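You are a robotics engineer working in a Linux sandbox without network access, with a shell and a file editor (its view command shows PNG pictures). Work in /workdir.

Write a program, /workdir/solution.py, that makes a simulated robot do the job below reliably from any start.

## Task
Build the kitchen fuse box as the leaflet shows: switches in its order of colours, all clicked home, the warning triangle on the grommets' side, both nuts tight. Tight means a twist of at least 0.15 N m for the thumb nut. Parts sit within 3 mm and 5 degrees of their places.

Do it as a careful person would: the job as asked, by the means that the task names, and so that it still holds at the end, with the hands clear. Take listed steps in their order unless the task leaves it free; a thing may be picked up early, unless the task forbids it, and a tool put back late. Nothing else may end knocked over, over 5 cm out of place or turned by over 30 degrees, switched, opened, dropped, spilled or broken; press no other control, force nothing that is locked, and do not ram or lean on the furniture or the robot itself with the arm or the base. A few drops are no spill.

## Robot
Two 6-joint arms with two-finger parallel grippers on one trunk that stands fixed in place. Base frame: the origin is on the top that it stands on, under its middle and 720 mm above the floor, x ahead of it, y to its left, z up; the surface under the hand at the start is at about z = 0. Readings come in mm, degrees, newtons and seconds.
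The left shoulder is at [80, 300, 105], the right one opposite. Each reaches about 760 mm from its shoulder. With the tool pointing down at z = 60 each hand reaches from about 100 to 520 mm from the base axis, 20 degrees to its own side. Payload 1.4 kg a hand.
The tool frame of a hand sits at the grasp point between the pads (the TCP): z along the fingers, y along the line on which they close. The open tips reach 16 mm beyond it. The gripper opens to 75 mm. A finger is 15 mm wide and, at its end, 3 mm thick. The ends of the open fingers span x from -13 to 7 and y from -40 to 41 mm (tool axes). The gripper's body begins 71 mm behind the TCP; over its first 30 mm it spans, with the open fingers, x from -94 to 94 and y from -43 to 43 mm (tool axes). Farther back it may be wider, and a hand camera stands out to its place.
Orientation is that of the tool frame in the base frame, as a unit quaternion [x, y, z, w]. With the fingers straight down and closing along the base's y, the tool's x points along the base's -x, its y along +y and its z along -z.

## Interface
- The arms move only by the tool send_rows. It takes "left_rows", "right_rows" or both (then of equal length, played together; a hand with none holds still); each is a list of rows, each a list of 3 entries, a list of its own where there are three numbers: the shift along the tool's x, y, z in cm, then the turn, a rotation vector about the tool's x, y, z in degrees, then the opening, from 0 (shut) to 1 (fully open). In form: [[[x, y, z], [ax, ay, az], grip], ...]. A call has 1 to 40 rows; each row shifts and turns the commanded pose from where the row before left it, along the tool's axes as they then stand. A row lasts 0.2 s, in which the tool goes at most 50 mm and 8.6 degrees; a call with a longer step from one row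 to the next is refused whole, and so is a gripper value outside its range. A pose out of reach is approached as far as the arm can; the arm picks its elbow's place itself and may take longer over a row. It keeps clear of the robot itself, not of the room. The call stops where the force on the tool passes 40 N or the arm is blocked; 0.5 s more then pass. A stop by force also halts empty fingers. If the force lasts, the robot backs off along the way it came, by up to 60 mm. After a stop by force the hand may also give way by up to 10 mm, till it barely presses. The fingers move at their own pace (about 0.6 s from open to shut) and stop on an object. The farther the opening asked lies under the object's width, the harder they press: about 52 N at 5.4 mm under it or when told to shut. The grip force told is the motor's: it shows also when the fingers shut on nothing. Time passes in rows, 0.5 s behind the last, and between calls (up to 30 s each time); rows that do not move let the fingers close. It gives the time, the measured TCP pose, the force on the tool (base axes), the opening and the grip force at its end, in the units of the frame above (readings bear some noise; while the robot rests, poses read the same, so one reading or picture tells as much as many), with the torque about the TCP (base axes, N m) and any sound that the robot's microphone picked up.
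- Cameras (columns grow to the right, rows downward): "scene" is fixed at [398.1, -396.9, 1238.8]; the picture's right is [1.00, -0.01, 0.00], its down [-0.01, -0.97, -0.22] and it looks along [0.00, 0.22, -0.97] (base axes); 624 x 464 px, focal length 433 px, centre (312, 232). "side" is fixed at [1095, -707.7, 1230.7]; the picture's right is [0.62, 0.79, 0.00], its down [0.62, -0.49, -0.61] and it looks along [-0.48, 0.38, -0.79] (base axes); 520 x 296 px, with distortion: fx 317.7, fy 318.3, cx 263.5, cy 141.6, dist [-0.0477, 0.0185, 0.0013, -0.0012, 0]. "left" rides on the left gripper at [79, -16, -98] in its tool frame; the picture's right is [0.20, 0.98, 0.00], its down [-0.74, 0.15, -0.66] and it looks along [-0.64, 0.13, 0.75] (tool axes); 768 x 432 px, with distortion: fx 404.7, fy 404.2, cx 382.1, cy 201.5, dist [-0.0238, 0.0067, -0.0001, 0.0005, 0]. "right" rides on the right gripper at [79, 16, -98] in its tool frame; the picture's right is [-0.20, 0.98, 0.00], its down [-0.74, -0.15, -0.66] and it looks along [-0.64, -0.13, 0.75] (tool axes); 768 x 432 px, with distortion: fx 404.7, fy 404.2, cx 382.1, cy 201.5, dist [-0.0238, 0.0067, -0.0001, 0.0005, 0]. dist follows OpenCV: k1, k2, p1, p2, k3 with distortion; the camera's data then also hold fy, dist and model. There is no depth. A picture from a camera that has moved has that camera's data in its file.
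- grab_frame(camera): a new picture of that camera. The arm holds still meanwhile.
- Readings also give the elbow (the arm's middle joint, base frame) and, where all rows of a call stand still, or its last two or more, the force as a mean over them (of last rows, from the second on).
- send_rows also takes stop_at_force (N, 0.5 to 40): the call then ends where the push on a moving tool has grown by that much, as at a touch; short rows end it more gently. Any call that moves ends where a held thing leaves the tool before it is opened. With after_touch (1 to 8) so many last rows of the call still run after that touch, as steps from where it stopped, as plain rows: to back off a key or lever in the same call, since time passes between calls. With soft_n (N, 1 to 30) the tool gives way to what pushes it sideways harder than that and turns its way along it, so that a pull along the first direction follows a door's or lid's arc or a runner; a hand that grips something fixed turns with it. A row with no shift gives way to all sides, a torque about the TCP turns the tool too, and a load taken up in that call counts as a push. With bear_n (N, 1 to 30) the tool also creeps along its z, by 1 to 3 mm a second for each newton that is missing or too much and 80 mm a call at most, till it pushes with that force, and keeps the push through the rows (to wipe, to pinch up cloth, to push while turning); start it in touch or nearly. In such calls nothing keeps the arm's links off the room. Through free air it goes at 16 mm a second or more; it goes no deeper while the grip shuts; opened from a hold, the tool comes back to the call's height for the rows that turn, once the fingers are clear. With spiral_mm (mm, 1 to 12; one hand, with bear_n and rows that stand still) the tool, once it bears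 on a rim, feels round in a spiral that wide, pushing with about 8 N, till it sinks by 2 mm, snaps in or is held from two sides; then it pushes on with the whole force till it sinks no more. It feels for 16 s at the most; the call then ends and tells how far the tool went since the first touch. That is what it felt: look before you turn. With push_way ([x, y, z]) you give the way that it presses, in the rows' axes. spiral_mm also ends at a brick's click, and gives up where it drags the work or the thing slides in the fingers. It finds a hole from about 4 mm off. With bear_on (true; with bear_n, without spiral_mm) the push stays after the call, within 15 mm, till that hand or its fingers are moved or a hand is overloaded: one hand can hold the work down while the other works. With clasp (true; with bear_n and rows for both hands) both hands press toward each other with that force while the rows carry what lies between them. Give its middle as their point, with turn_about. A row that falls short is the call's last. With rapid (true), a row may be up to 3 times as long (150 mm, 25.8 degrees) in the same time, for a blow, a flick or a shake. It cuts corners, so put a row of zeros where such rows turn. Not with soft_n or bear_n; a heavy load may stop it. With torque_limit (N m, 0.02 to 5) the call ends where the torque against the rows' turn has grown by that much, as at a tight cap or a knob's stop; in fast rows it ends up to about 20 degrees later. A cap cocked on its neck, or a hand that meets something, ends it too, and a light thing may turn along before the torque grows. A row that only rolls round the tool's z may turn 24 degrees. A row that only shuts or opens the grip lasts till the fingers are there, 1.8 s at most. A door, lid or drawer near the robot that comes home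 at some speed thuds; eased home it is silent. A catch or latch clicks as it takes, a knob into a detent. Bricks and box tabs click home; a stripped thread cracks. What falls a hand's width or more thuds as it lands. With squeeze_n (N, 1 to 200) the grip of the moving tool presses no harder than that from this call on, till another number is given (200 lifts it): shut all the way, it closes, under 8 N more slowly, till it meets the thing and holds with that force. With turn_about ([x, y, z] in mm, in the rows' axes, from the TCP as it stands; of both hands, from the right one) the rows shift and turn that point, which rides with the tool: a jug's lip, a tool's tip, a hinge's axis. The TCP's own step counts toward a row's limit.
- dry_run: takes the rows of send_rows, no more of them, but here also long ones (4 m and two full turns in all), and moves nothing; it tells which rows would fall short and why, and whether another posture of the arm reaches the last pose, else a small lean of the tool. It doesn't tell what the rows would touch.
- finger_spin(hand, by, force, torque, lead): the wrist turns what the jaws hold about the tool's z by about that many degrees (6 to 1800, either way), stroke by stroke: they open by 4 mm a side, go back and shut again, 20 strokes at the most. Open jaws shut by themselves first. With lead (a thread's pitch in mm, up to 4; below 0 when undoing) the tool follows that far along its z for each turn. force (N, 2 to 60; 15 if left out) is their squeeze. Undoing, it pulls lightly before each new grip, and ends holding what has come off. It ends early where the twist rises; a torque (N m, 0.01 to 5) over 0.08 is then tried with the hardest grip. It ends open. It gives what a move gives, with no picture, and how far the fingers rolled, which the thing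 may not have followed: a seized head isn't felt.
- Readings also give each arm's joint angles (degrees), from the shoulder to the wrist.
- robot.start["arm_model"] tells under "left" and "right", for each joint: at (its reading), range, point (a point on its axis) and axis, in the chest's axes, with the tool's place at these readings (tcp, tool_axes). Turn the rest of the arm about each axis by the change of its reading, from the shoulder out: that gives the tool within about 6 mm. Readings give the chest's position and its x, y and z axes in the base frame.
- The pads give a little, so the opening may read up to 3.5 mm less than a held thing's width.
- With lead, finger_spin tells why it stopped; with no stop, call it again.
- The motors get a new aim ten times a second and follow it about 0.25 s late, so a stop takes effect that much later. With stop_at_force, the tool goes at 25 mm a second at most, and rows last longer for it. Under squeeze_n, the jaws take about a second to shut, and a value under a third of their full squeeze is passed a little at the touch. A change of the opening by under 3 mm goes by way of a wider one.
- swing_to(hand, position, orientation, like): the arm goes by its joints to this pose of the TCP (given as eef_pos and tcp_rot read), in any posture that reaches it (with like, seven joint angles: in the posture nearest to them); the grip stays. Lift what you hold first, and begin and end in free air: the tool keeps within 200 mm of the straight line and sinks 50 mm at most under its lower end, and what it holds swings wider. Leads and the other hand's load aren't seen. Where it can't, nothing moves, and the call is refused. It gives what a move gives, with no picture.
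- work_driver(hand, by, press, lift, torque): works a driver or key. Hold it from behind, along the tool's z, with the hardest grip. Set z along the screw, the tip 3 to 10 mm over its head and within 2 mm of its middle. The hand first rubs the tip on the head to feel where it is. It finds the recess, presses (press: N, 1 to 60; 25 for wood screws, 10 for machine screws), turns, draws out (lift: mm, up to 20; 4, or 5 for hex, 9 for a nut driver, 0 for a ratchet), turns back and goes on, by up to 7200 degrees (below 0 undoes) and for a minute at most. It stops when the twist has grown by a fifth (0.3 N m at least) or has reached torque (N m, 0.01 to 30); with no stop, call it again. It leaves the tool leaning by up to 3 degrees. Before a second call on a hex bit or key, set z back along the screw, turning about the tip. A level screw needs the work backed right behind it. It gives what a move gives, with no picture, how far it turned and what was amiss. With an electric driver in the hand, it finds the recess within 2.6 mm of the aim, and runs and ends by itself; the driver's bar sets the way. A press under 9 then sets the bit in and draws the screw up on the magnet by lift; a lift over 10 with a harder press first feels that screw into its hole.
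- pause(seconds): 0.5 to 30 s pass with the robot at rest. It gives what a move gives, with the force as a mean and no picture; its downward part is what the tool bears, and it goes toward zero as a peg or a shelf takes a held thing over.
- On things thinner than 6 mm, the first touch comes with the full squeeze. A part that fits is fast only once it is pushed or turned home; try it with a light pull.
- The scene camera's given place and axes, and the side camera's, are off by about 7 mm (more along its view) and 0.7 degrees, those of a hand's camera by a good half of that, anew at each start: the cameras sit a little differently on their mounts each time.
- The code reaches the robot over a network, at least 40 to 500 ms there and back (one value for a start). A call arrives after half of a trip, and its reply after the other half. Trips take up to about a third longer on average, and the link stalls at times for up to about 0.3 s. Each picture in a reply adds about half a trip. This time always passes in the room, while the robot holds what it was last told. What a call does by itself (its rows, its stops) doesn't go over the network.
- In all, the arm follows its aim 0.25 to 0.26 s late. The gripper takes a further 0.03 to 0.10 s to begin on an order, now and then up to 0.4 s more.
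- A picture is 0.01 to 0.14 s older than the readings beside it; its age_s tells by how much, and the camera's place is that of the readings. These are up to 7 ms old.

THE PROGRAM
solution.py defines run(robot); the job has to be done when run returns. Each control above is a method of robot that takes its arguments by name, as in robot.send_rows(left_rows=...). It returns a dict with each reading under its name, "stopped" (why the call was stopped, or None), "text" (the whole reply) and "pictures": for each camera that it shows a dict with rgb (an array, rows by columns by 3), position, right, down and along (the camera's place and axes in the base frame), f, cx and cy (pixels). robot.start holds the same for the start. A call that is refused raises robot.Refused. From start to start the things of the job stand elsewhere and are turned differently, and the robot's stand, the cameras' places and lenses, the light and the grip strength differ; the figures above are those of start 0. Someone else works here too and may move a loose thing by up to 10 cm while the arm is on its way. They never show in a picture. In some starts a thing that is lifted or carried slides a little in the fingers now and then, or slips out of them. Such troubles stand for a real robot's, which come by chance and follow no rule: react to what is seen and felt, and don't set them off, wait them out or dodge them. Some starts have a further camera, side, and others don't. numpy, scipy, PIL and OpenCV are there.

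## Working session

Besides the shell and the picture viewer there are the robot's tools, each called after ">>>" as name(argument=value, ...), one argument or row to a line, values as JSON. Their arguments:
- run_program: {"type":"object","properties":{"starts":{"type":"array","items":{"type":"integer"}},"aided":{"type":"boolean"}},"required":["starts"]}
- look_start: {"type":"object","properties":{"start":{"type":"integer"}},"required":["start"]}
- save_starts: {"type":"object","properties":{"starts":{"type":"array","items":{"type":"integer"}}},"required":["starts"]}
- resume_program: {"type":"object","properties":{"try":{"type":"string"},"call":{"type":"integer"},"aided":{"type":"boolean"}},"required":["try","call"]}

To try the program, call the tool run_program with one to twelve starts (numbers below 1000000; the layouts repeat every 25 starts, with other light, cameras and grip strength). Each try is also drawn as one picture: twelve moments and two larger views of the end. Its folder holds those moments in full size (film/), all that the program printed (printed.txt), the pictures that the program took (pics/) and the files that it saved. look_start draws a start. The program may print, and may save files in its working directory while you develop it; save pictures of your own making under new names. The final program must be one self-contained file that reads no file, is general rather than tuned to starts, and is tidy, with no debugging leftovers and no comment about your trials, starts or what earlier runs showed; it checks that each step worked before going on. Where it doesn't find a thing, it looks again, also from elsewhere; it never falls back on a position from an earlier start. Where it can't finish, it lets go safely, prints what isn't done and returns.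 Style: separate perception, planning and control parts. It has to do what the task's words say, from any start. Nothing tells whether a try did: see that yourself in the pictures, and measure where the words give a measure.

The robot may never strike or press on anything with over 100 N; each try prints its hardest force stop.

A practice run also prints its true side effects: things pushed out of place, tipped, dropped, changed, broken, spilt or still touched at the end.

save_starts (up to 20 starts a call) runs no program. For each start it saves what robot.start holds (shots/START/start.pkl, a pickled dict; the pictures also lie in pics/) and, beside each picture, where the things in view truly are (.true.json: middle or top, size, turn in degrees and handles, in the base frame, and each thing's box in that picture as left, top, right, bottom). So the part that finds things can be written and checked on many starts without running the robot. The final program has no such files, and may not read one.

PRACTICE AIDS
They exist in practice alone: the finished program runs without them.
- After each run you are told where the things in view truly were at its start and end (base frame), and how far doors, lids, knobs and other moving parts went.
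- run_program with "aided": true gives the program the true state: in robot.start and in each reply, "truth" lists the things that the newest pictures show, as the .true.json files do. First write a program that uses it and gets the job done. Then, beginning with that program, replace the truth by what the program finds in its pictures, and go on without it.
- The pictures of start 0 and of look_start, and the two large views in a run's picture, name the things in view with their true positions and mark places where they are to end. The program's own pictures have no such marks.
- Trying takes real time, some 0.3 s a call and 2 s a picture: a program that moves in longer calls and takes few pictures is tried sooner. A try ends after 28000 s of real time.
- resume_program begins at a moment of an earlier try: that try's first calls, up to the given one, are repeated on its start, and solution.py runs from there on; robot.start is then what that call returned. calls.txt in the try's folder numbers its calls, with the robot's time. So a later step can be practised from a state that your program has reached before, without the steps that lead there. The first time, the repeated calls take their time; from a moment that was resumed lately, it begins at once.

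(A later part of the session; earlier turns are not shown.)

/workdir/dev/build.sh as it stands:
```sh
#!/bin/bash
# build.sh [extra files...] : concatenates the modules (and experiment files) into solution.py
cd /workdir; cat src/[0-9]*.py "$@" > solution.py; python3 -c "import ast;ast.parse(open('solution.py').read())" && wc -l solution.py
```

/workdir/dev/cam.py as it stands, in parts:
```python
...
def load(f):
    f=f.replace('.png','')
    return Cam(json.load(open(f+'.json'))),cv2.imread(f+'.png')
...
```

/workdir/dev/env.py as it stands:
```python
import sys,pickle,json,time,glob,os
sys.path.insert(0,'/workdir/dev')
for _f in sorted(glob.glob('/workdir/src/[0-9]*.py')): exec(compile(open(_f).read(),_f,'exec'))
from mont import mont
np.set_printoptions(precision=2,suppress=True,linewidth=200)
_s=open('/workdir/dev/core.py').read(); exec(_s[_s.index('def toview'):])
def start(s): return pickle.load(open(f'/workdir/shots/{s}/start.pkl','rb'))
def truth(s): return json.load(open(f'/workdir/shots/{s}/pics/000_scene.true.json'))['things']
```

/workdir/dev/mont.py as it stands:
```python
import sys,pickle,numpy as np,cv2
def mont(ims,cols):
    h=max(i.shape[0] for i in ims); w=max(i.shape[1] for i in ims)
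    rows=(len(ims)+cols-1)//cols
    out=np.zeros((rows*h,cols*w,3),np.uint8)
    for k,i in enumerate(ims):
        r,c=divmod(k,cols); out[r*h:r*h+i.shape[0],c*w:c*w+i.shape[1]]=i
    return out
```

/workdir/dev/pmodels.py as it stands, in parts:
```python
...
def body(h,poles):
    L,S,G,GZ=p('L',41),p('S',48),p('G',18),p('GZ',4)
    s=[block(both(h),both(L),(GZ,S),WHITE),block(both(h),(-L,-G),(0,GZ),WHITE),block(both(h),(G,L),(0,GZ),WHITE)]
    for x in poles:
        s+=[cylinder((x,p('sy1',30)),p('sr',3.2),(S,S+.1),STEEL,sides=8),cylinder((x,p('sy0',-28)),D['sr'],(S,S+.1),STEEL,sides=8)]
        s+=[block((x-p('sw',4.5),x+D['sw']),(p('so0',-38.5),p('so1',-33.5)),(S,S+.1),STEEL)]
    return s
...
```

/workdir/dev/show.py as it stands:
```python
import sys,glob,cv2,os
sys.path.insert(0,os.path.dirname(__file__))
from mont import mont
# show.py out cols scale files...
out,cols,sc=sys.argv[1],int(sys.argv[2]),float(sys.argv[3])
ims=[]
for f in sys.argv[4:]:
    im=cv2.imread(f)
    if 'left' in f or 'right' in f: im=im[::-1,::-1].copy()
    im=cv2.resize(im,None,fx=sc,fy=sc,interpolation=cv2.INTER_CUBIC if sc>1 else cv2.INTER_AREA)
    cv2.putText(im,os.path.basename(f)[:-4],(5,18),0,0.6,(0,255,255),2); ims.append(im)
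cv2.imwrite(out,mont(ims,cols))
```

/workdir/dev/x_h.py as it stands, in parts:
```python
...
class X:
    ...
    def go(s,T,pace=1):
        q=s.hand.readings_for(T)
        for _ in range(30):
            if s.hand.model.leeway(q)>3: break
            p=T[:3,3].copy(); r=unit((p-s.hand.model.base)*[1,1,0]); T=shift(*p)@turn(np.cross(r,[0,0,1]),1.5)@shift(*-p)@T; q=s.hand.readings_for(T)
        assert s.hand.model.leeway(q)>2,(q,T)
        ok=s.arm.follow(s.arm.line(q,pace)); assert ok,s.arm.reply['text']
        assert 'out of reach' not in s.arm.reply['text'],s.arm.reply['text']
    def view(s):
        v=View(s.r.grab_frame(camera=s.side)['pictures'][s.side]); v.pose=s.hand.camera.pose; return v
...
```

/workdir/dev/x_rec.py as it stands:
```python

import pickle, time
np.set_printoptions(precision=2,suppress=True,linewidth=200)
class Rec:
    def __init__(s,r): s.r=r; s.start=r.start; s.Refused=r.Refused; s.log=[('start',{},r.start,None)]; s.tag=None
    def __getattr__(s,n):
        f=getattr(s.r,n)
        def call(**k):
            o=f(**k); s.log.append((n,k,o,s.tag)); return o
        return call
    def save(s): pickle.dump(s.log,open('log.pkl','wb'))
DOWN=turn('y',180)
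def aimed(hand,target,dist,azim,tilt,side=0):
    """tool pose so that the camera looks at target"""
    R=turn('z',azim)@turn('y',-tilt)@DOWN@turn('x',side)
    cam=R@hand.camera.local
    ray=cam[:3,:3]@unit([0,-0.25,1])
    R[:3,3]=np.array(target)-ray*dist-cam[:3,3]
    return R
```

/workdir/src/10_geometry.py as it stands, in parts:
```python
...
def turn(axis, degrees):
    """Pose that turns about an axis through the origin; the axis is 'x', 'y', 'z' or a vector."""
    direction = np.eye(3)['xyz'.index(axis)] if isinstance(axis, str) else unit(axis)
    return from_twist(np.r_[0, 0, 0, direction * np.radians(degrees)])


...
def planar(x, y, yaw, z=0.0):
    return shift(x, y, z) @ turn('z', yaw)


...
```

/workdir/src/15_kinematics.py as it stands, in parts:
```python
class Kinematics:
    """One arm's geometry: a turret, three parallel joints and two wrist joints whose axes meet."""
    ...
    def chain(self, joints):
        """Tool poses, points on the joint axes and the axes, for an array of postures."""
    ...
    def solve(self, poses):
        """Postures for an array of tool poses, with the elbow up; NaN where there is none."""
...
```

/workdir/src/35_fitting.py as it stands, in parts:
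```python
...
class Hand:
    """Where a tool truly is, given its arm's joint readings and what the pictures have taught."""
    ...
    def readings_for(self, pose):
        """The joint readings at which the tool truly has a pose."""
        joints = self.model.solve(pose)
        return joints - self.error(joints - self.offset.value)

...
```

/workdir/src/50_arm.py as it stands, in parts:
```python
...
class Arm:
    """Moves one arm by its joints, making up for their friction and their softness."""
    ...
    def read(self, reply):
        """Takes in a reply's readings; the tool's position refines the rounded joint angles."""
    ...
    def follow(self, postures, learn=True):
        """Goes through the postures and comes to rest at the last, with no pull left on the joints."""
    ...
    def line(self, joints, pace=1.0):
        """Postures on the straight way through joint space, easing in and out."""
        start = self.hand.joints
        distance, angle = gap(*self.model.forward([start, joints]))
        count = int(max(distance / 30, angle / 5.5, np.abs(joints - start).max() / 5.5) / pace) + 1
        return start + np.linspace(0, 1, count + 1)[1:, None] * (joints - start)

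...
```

View /workdir/view/a.png

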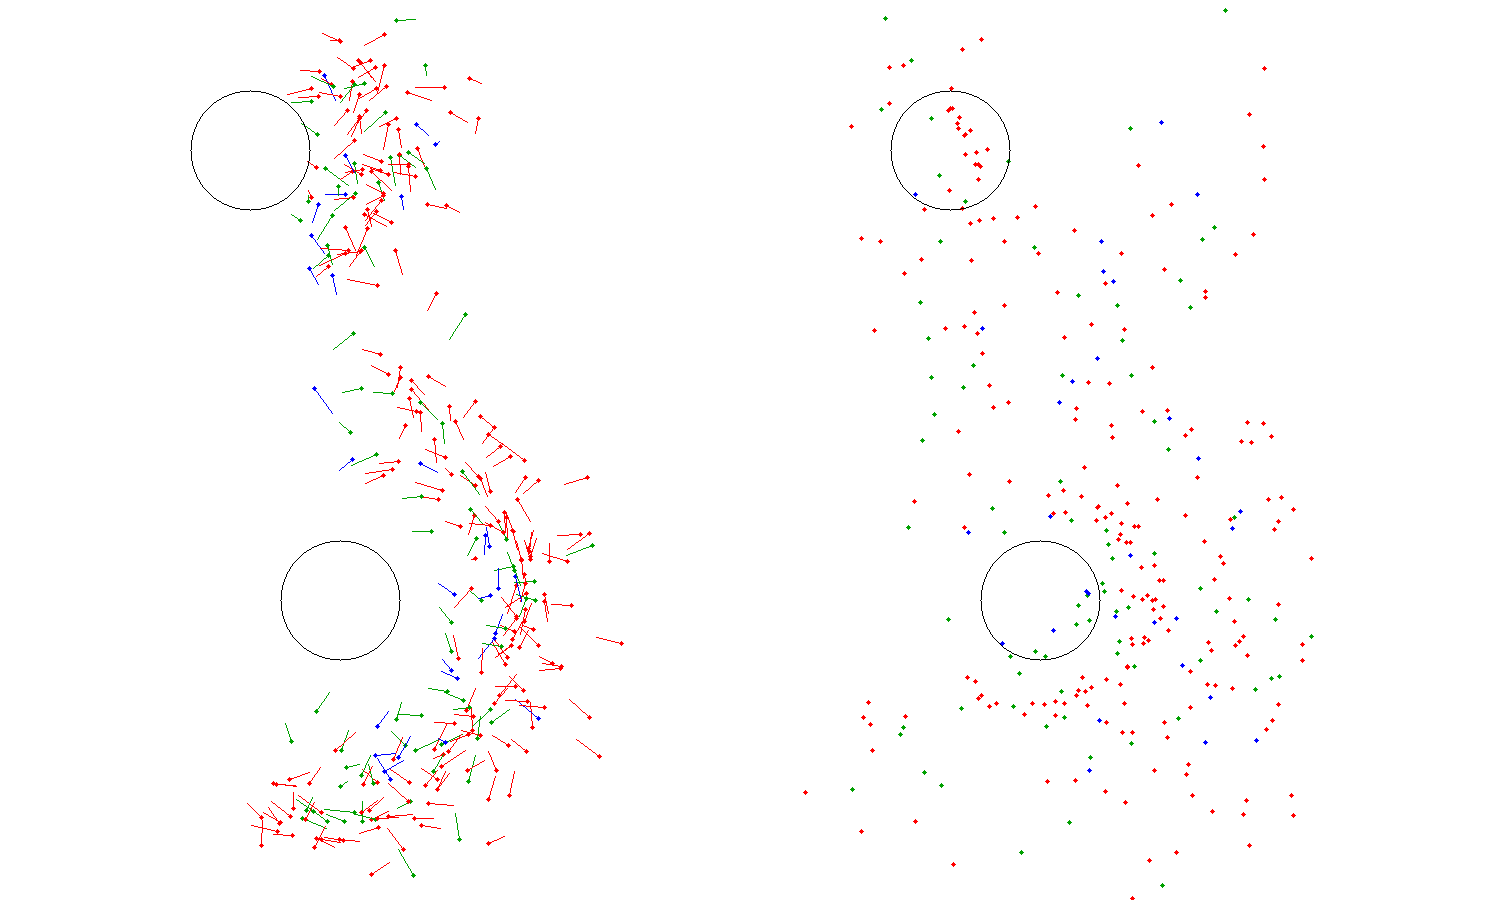

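View /workdir/view/b.png

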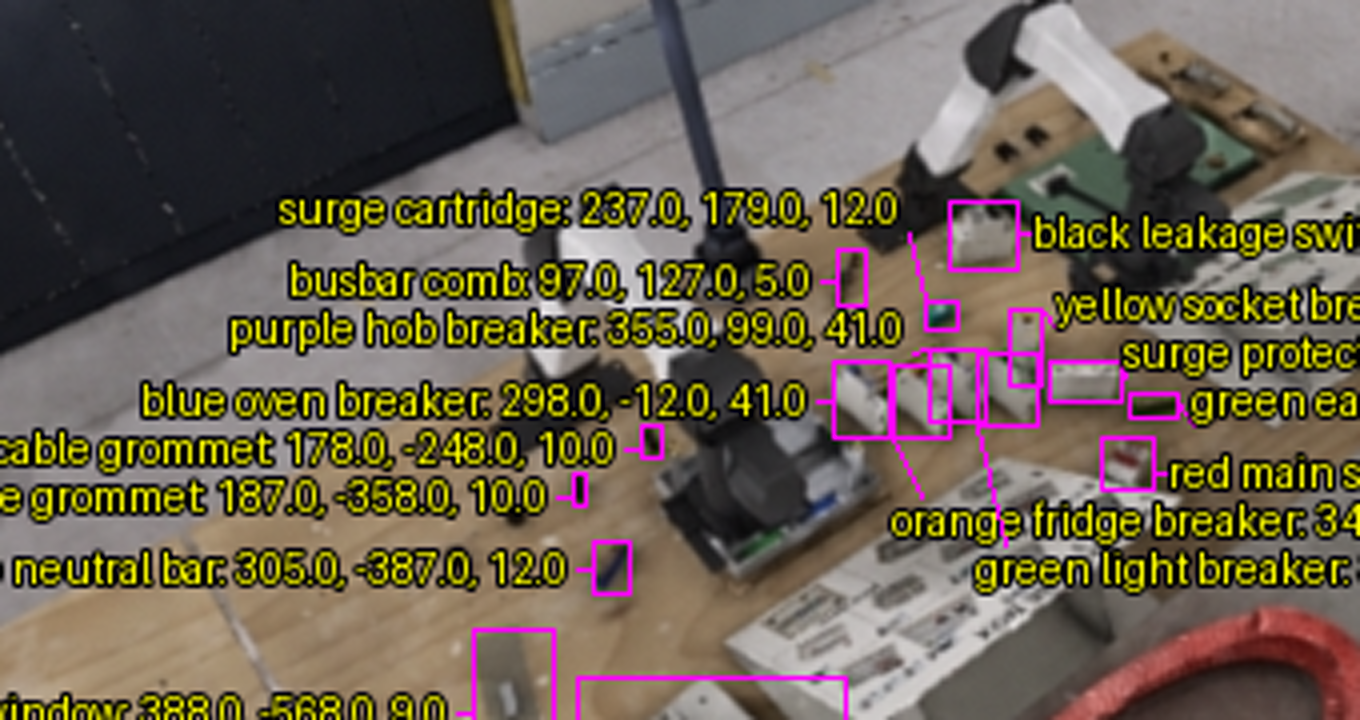

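```bash
cd /workdir; cat > dev/t13.py <<'EOF'
exec(open('/workdir/dev/env.py').read())
from scipy.optimize import least_squares
good,bad=pickle.load(open('/workdir/dev/body.pkl','rb')); st=start(0); KK={s:Kinematics(st,s) for s in('right','left')}
def prep(S):
    T=[];P=[];A=[];G=[];Y=[]
    for side,q,g in S:
        t,p,a=KK[side].chain(q); T.append(t);P.append(p);A.append(a);G.append(g);Y.append(1 if side=='right' else -1)
    return map(np.array,(T,P,A,G,Y))
B=list(prep([(s,(q+q0)/2,g) for s,q,g,q0 in bad])); Gd=list(prep(good[::2]))
def seg(c,a,b):
    d=(b-a)[:,None]; t=np.clip(((c-a[:,None])*d).sum(-1)/(d*d).sum(-1),0,1); return np.linalg.norm(c-a[:,None]-t[...,None]*d,axis=-1)
# spheres: x,y,z,r, per-opening y
S0=np.array([[-2,5,5,10,1],[-25,10,-35,25,1],[-25,30,-80,30,0],[-65,30,-80,30,0],[-44,0,-125,40,0],[-44,0,-175,40,0],[85,16,-110,25,0],[30,8,-130,20,0]],float)
def dist(x,D):
    T,P,A,G,Y=D; S=x[:32].reshape(8,4); b=x[32:]
    C=[];R=[]
    for i,s in enumerate(S):
        for sg in ((1,-1) if i<4 else (1,)):
            y=(s[1]+S0[i,4]*G*37.5)*sg*Y*(0 if i in(4,5) else 1)
            C.append(T[:,:3,3]+T[:,:3,0]*s[0]+T[:,:3,1]*y[:,None]+T[:,:3,2]*s[2]); R.append(s[3])
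    C=np.stack(C,1); R=np.array(R); n=len(C); base=P[:,0]*[1,1,0]; z=np.array([0,0,1.])
    O=np.zeros((n,3))
    rel=np.abs(C-base[:,None]-[b[9],0,0])-b[5:8]
    d=[seg(C,O,O+z*900)-b[0],seg(C,O-z*50,O+z*b[1])-b[2],seg(C,base,base+z*b[3])-b[4],np.linalg.norm(np.maximum(rel,0),axis=-1)+np.minimum(rel.max(-1),0),
       seg(C,P[:,1]-A[:,1]*b[10],P[:,1]+A[:,1]*b[10])-b[11],seg(C,P[:,1],P[:,2])-b[8]]
    d=np.array(d)-R
    return d
x0=np.r_[S0[:,:4].ravel(),20,20,45,60,40,36,100,20,30,0,15,35]
def res(x):
    db=dist(x,B).min((0,2)); dg=dist(x,Gd).min((0,2))
    return np.r_[db/2,np.minimum(dg,0)/3,(x-x0)/10]
r=least_squares(res,x0,loss='soft_l1',max_nfev=40); x=r.x
print(x[:32].reshape(8,4).round()); print(x[32:].round())
d=dist(x,B); db=d.min((0,2)); print(np.percentile(db,[1,5,25,50,75,90,95,98]), np.percentile(dist(x,Gd).min((0,2)),[0,.5,2]))
import collections; print(collections.Counter(zip(d.min(2).argmin(0).tolist(),d.min(0).argmin(1).tolist())))
for i in np.flatnonzero(db>7): print(db[i].round(),bad[i][0],bad[i][1].round(),B[0][i][:3,3].round(),bad[i][2])
EOF
time python3 dev/t13.py
```

```text
[[   1.   10.    6.   12.]
 [ -10.    2.  -44.   26.]
 [  -8.   43.  -55.   30.]
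 [ -66.   40.  -64.   34.]
 [ -37.   -0. -123.   38.]
 [ -47.   -0. -181.   18.]
 [  81.   17. -110.   27.]
 [  32.    5. -131.   18.]]
[ -4.  45.  45.  60.  38.  32. 104.  54.  28.  -3.   0.  40.]
[-11.19  -6.79  -2.6    0.08   3.54   7.61   9.66  11.88] [-13.18  -5.63  -1.15]
Counter({(4, 10): 45, (4, 5): 39, (4, 4): 26, (3, 1): 23, (1, 0): 21, (5, 10): 18, (0, 10): 17, (1, 4): 16, (3, 0): 15, (1, 6): 12, (3, 5): 11, (3, 4): 9, (0, 6): 9, (4, 1): 8, (1, 1): 7, (3, 2): 5, (4, 6): 5, (3, 3): 4, (4, 0): 4, (1, 5): 4, (0, 7): 3, (3, 7): 3, (1, 7): 3, (4, 7): 3, (1, 10): 3, (0, 4): 2, (3, 6): 2, (4, 11): 2, (4, 2): 2, (1, 2): 1, (0, 9): 1, (4, 8): 1, (0, 8): 1, (4, 3): 1})
8.0 right [ 78.  16. 109.  47.  76.  22.] [76. 22. 33.] 0.4
9.0 right [-96. -28. 140.  70. 108. 101.] [  35. -449.   56.] 0.4
9.0 right [ 86. -25. 136.  36.  90.  32.] [ 57. -45.  89.] 0.4
8.0 right [-83. -16. 134.  61.  90.  -4.] [  75. -450.   54.] 0.4
9.0 right [-34. -36. 132.  84.  90.  65.] [ 167. -323.  111.] 0.4
11.0 right [ 95.  -3. 107.  76.  90. -18.] [ 57. -86. 125.] 1.0
12.0 right [ 16.   2. 138.  58. 116. -12.] [ 205. -343.   25.] 1.0
11.0 right [-70. -24. 145.  59.  90.  68.] [ 147. -416.   32.] 0.4
12.0 right [ 33.   6. 141.  60. 116. -19.] [ 192. -320.   21.] 1.0
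8.0 right [  91.   24.   93.   63.   90. -105.] [100.  88.  46.] 1.0
9.0 right [  3.   4. 133.  65.  58. -17.] [ 186. -217.   41.] 1.0
9.0 right [ 69. -24. 145.  59.  90. -83.] [ 155. -175.   29.] 0.4
7.0 right [-57. -36. 148.  57.  88.  28.] [ 151. -389.   38.] 0.4
10.0 right [-115.  -13.  138.   68.   60.  -76.] [  48. -445.   41.] 0.4
7.0 right [-24. -13. 138.  58. 100. -16.] [ 174. -399.   40.] 0.4
9.0 right [-65. -30. 142.  62.  90. -67.] [  84. -449.   55.] 0.4
7.0 right [ 71. -47. 163.  54. 133. 113.] [ 185. -205.   16.] 0.4
10.0 right [ 53. -23. 144.  59.  90.  54.] [ 112. -171.   34.] 0.4
8.0 right [105. -18. 134.  82. 119.  53.] [  85. -200.   87.] 1.0
9.0 right [ 71. -23. 135.  68.  90.  48.] [  75. -156.   71.] 0.4
9.0 right [-93. -17. 139.  63.  93.  67.] [  86. -449.   39.] 0.4
9.0 right [-112.  -17.  135.   82.   56. -116.] [  70. -445.   71.] 0.4
13.0 right [101.  -7. 132.  64. 125. 111.] [ 87. -93.  42.] 0.4
16.0 right [-70. -18. 141.  66. 101. 100.] [ 120. -439.   30.] 0.4
10.0 right [ -3. -36. 132.  84.  90.  68.] [ 163. -263.  114.] 0.4
11.0 right [ 81.   3. 107.  70.  90.  70.] [ 66. -31. 101.] 0.4
7.0 left [ 77.  10. 115.  56.  83.  21.] [87. 43. 36.] 0.4
7.0 left [   5.  -39.  134.   85.   74. -112.] [180. 284. 102.] 1.0
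14.0 left [-86. -22. 142.  62.  89. -92.] [ 28. 460.  37.] 0.4
14.0 left [ 74.  15. 109.  61.  58. -55.] [84. 15. 41.] 0.4
11.0 left [ 86.   0. 119.  61.  90.  35.] [54. 73. 61.] 0.4
10.0 left [-62. -23. 142.  64.  96.  52.] [134. 403.  41.] 0.4
8.0 left [ 66. -31. 148.  61.  91. -92.] [161. 188.  34.] 1.0
8.0 left [ 83. -20. 147.  22.  89.  13.] [81. 54. 23.] 0.4
10.0 left [ 66.  18. 111.  61.  58.  -0.] [81. 41. 42.] 0.4
10.0 left [81. 28. 90. 62. 90. 49.] [ 83. -61.  38.] 1.0
15.0 left [ 85.   2. 115.  52.  91. -47.] [120.  13.  70.] 0.4
8.0 left [ 45. -10. 135.  59.  90.  -3.] [169. 196.  37.] 1.0
15.0 left [-74. -24. 135.  69.  90. -62.] [ 63. 451.  75.] 0.4
8.0 left [ 85.   5. 106.  70.  90. 109.] [ 48. -11.  99.] 1.0
real	0m46.529s
user	0m42.157s
sys	0m3.595s
```

```bash
cd /workdir; cat > dev/x2.py <<'EOF'
def run(robot):
    x=X(robot); L=Hand(x.b,robot.start,'left'); la=Arm(x.r,L)
    x.go(planar(230,-170,55,230)@turn('y',-42)@DOWN)
    for roll,g in ((0,1),(90,1),(-90,.2),(35,.2)):
        la.grip=g; la.follow(la.line(L.readings_for(planar(320,100,-38+roll,125)@DOWN)))
        x.view()
    x.r.save()
EOF
dev/build.sh dev/x_rec.py dev/x_h.py dev/x2.py; cat > /tmp/t.py <<'EOF'
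exec(open('/workdir/dev/env.py').read()); exec(open('/workdir/dev/x_rec.py').read())
st=start(0); K=Kinematics(st,'left')
for roll in (0,90,-90,35): print(K.solve(planar(320,100,-38+roll,125)@DOWN))
print(Kinematics(st,'right').solve(planar(230,-170,55,230)@turn('y',-42)@DOWN))
EOF
python3 /tmp/t.py
```

```text
1176 solution.py
[37.61 22.29 77.83 79.86 90.01 -0.38]
[29.92 12.89 90.21 76.89 90.01 81.92]
[ 45.22  12.74  90.39  76.85  90.   -82.77]
[33.64 20.64 80.12 79.23 90.01 30.64]
[ 27.75 -34.2  110.2   65.31  72.16 -20.95]
```

>>> run_program(
  starts=[0],
  aided=true,
)

```text
start 0: the program ran to its end; ended at 29 s after 9 calls; force stops 0; side effects: none; picture: runs/012_start0/film.png
truly, at the start (base frame, mm): busbar comb middle [97.0, 127.0, 5.0], turned -54.0 degrees; cable grommet middle [178.0, -248.0, 10.0], turned 167.0 degrees; cable grommet middle [187.0, -358.0, 10.0], turned -32.0 degrees; fuse box cover middle [623.0, -469.0, 34.0], turned -174.0 degrees; red main switch middle [589.0, 159.0, 41.0], turned 19.0 degrees; surge protector base middle [449.0, 232.0, 29.0], turned 143.0 degrees; black leakage switch middle [173.0, 314.0, 41.0], turned 157.0 degrees; purple hob breaker middle [355.0, 99.0, 41.0], turned -87.0 degrees; blue oven breaker middle [298.0, -12.0, 41.0], turned -87.0 degrees; yellow socket breaker middle [361.0, 213.0, 41.0], turned -119.0 degrees; orange fridge breaker middle [349.0, 48.0, 41.0], turned -86.0 degrees; green light breaker middle [397.0, 149.0, 41.0], turned -86.0 degrees; surge cartridge middle [237.0, 179.0, 12.0], turned 174.0 degrees; blue neutral bar middle [305.0, -387.0, 12.0], turned -61.0 degrees; green earth bar middle [526.0, 287.0, 12.0], turned -115.0 degrees; clear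 window middle [388.0, -568.0, 9.0], turned -18.0 degrees
truly, at the end (base frame, mm): busbar comb middle [97.0, 127.0, 5.0], turned -54.0 degrees; cable grommet middle [178.0, -248.0, 10.0], turned 167.0 degrees; cable grommet middle [187.0, -358.0, 10.0], turned -32.0 degrees; fuse box cover middle [623.0, -469.0, 34.0], turned -174.0 degrees; red main switch middle [589.0, 159.0, 41.0], turned 19.0 degrees; surge protector base middle [449.0, 232.0, 29.0], turned 143.0 degrees; black leakage switch middle [173.0, 314.0, 41.0], turned 157.0 degrees; purple hob breaker middle [355.0, 99.0, 41.0], turned -87.0 degrees; blue oven breaker middle [298.0, -12.0, 41.0], turned -87.0 degrees; yellow socket breaker middle [361.0, 213.0, 41.0], turned -119.0 degrees; orange fridge breaker middle [349.0, 48.0, 41.0], turned -86.0 degrees; green light breaker middle [397.0, 149.0, 41.0], turned -86.0 degrees; surge cartridge middle [237.0, 179.0, 12.0], turned 174.0 degrees; blue neutral bar middle [305.0, -387.0, 12.0], turned -61.0 degrees; green earth bar middle [526.0, 287.0, 12.0], turned -115.0 degrees; clear window middle [388.0, -568.0, 9.0], turned -18.0 degrees
```

```bash
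cd /workdir; python3 dev/show.py view/a.png 2 1 runs/012_start0/pics/*right.png; ls runs/012_start0/pics/
```

```text
000_left.json
000_left.png
000_right.json
000_right.png
000_scene.json
000_scene.png
000_side.json
000_side.png
004_right.json
004_right.png
007_right.json
007_right.png
010_right.json
010_right.png
013_right.json
013_right.png
```

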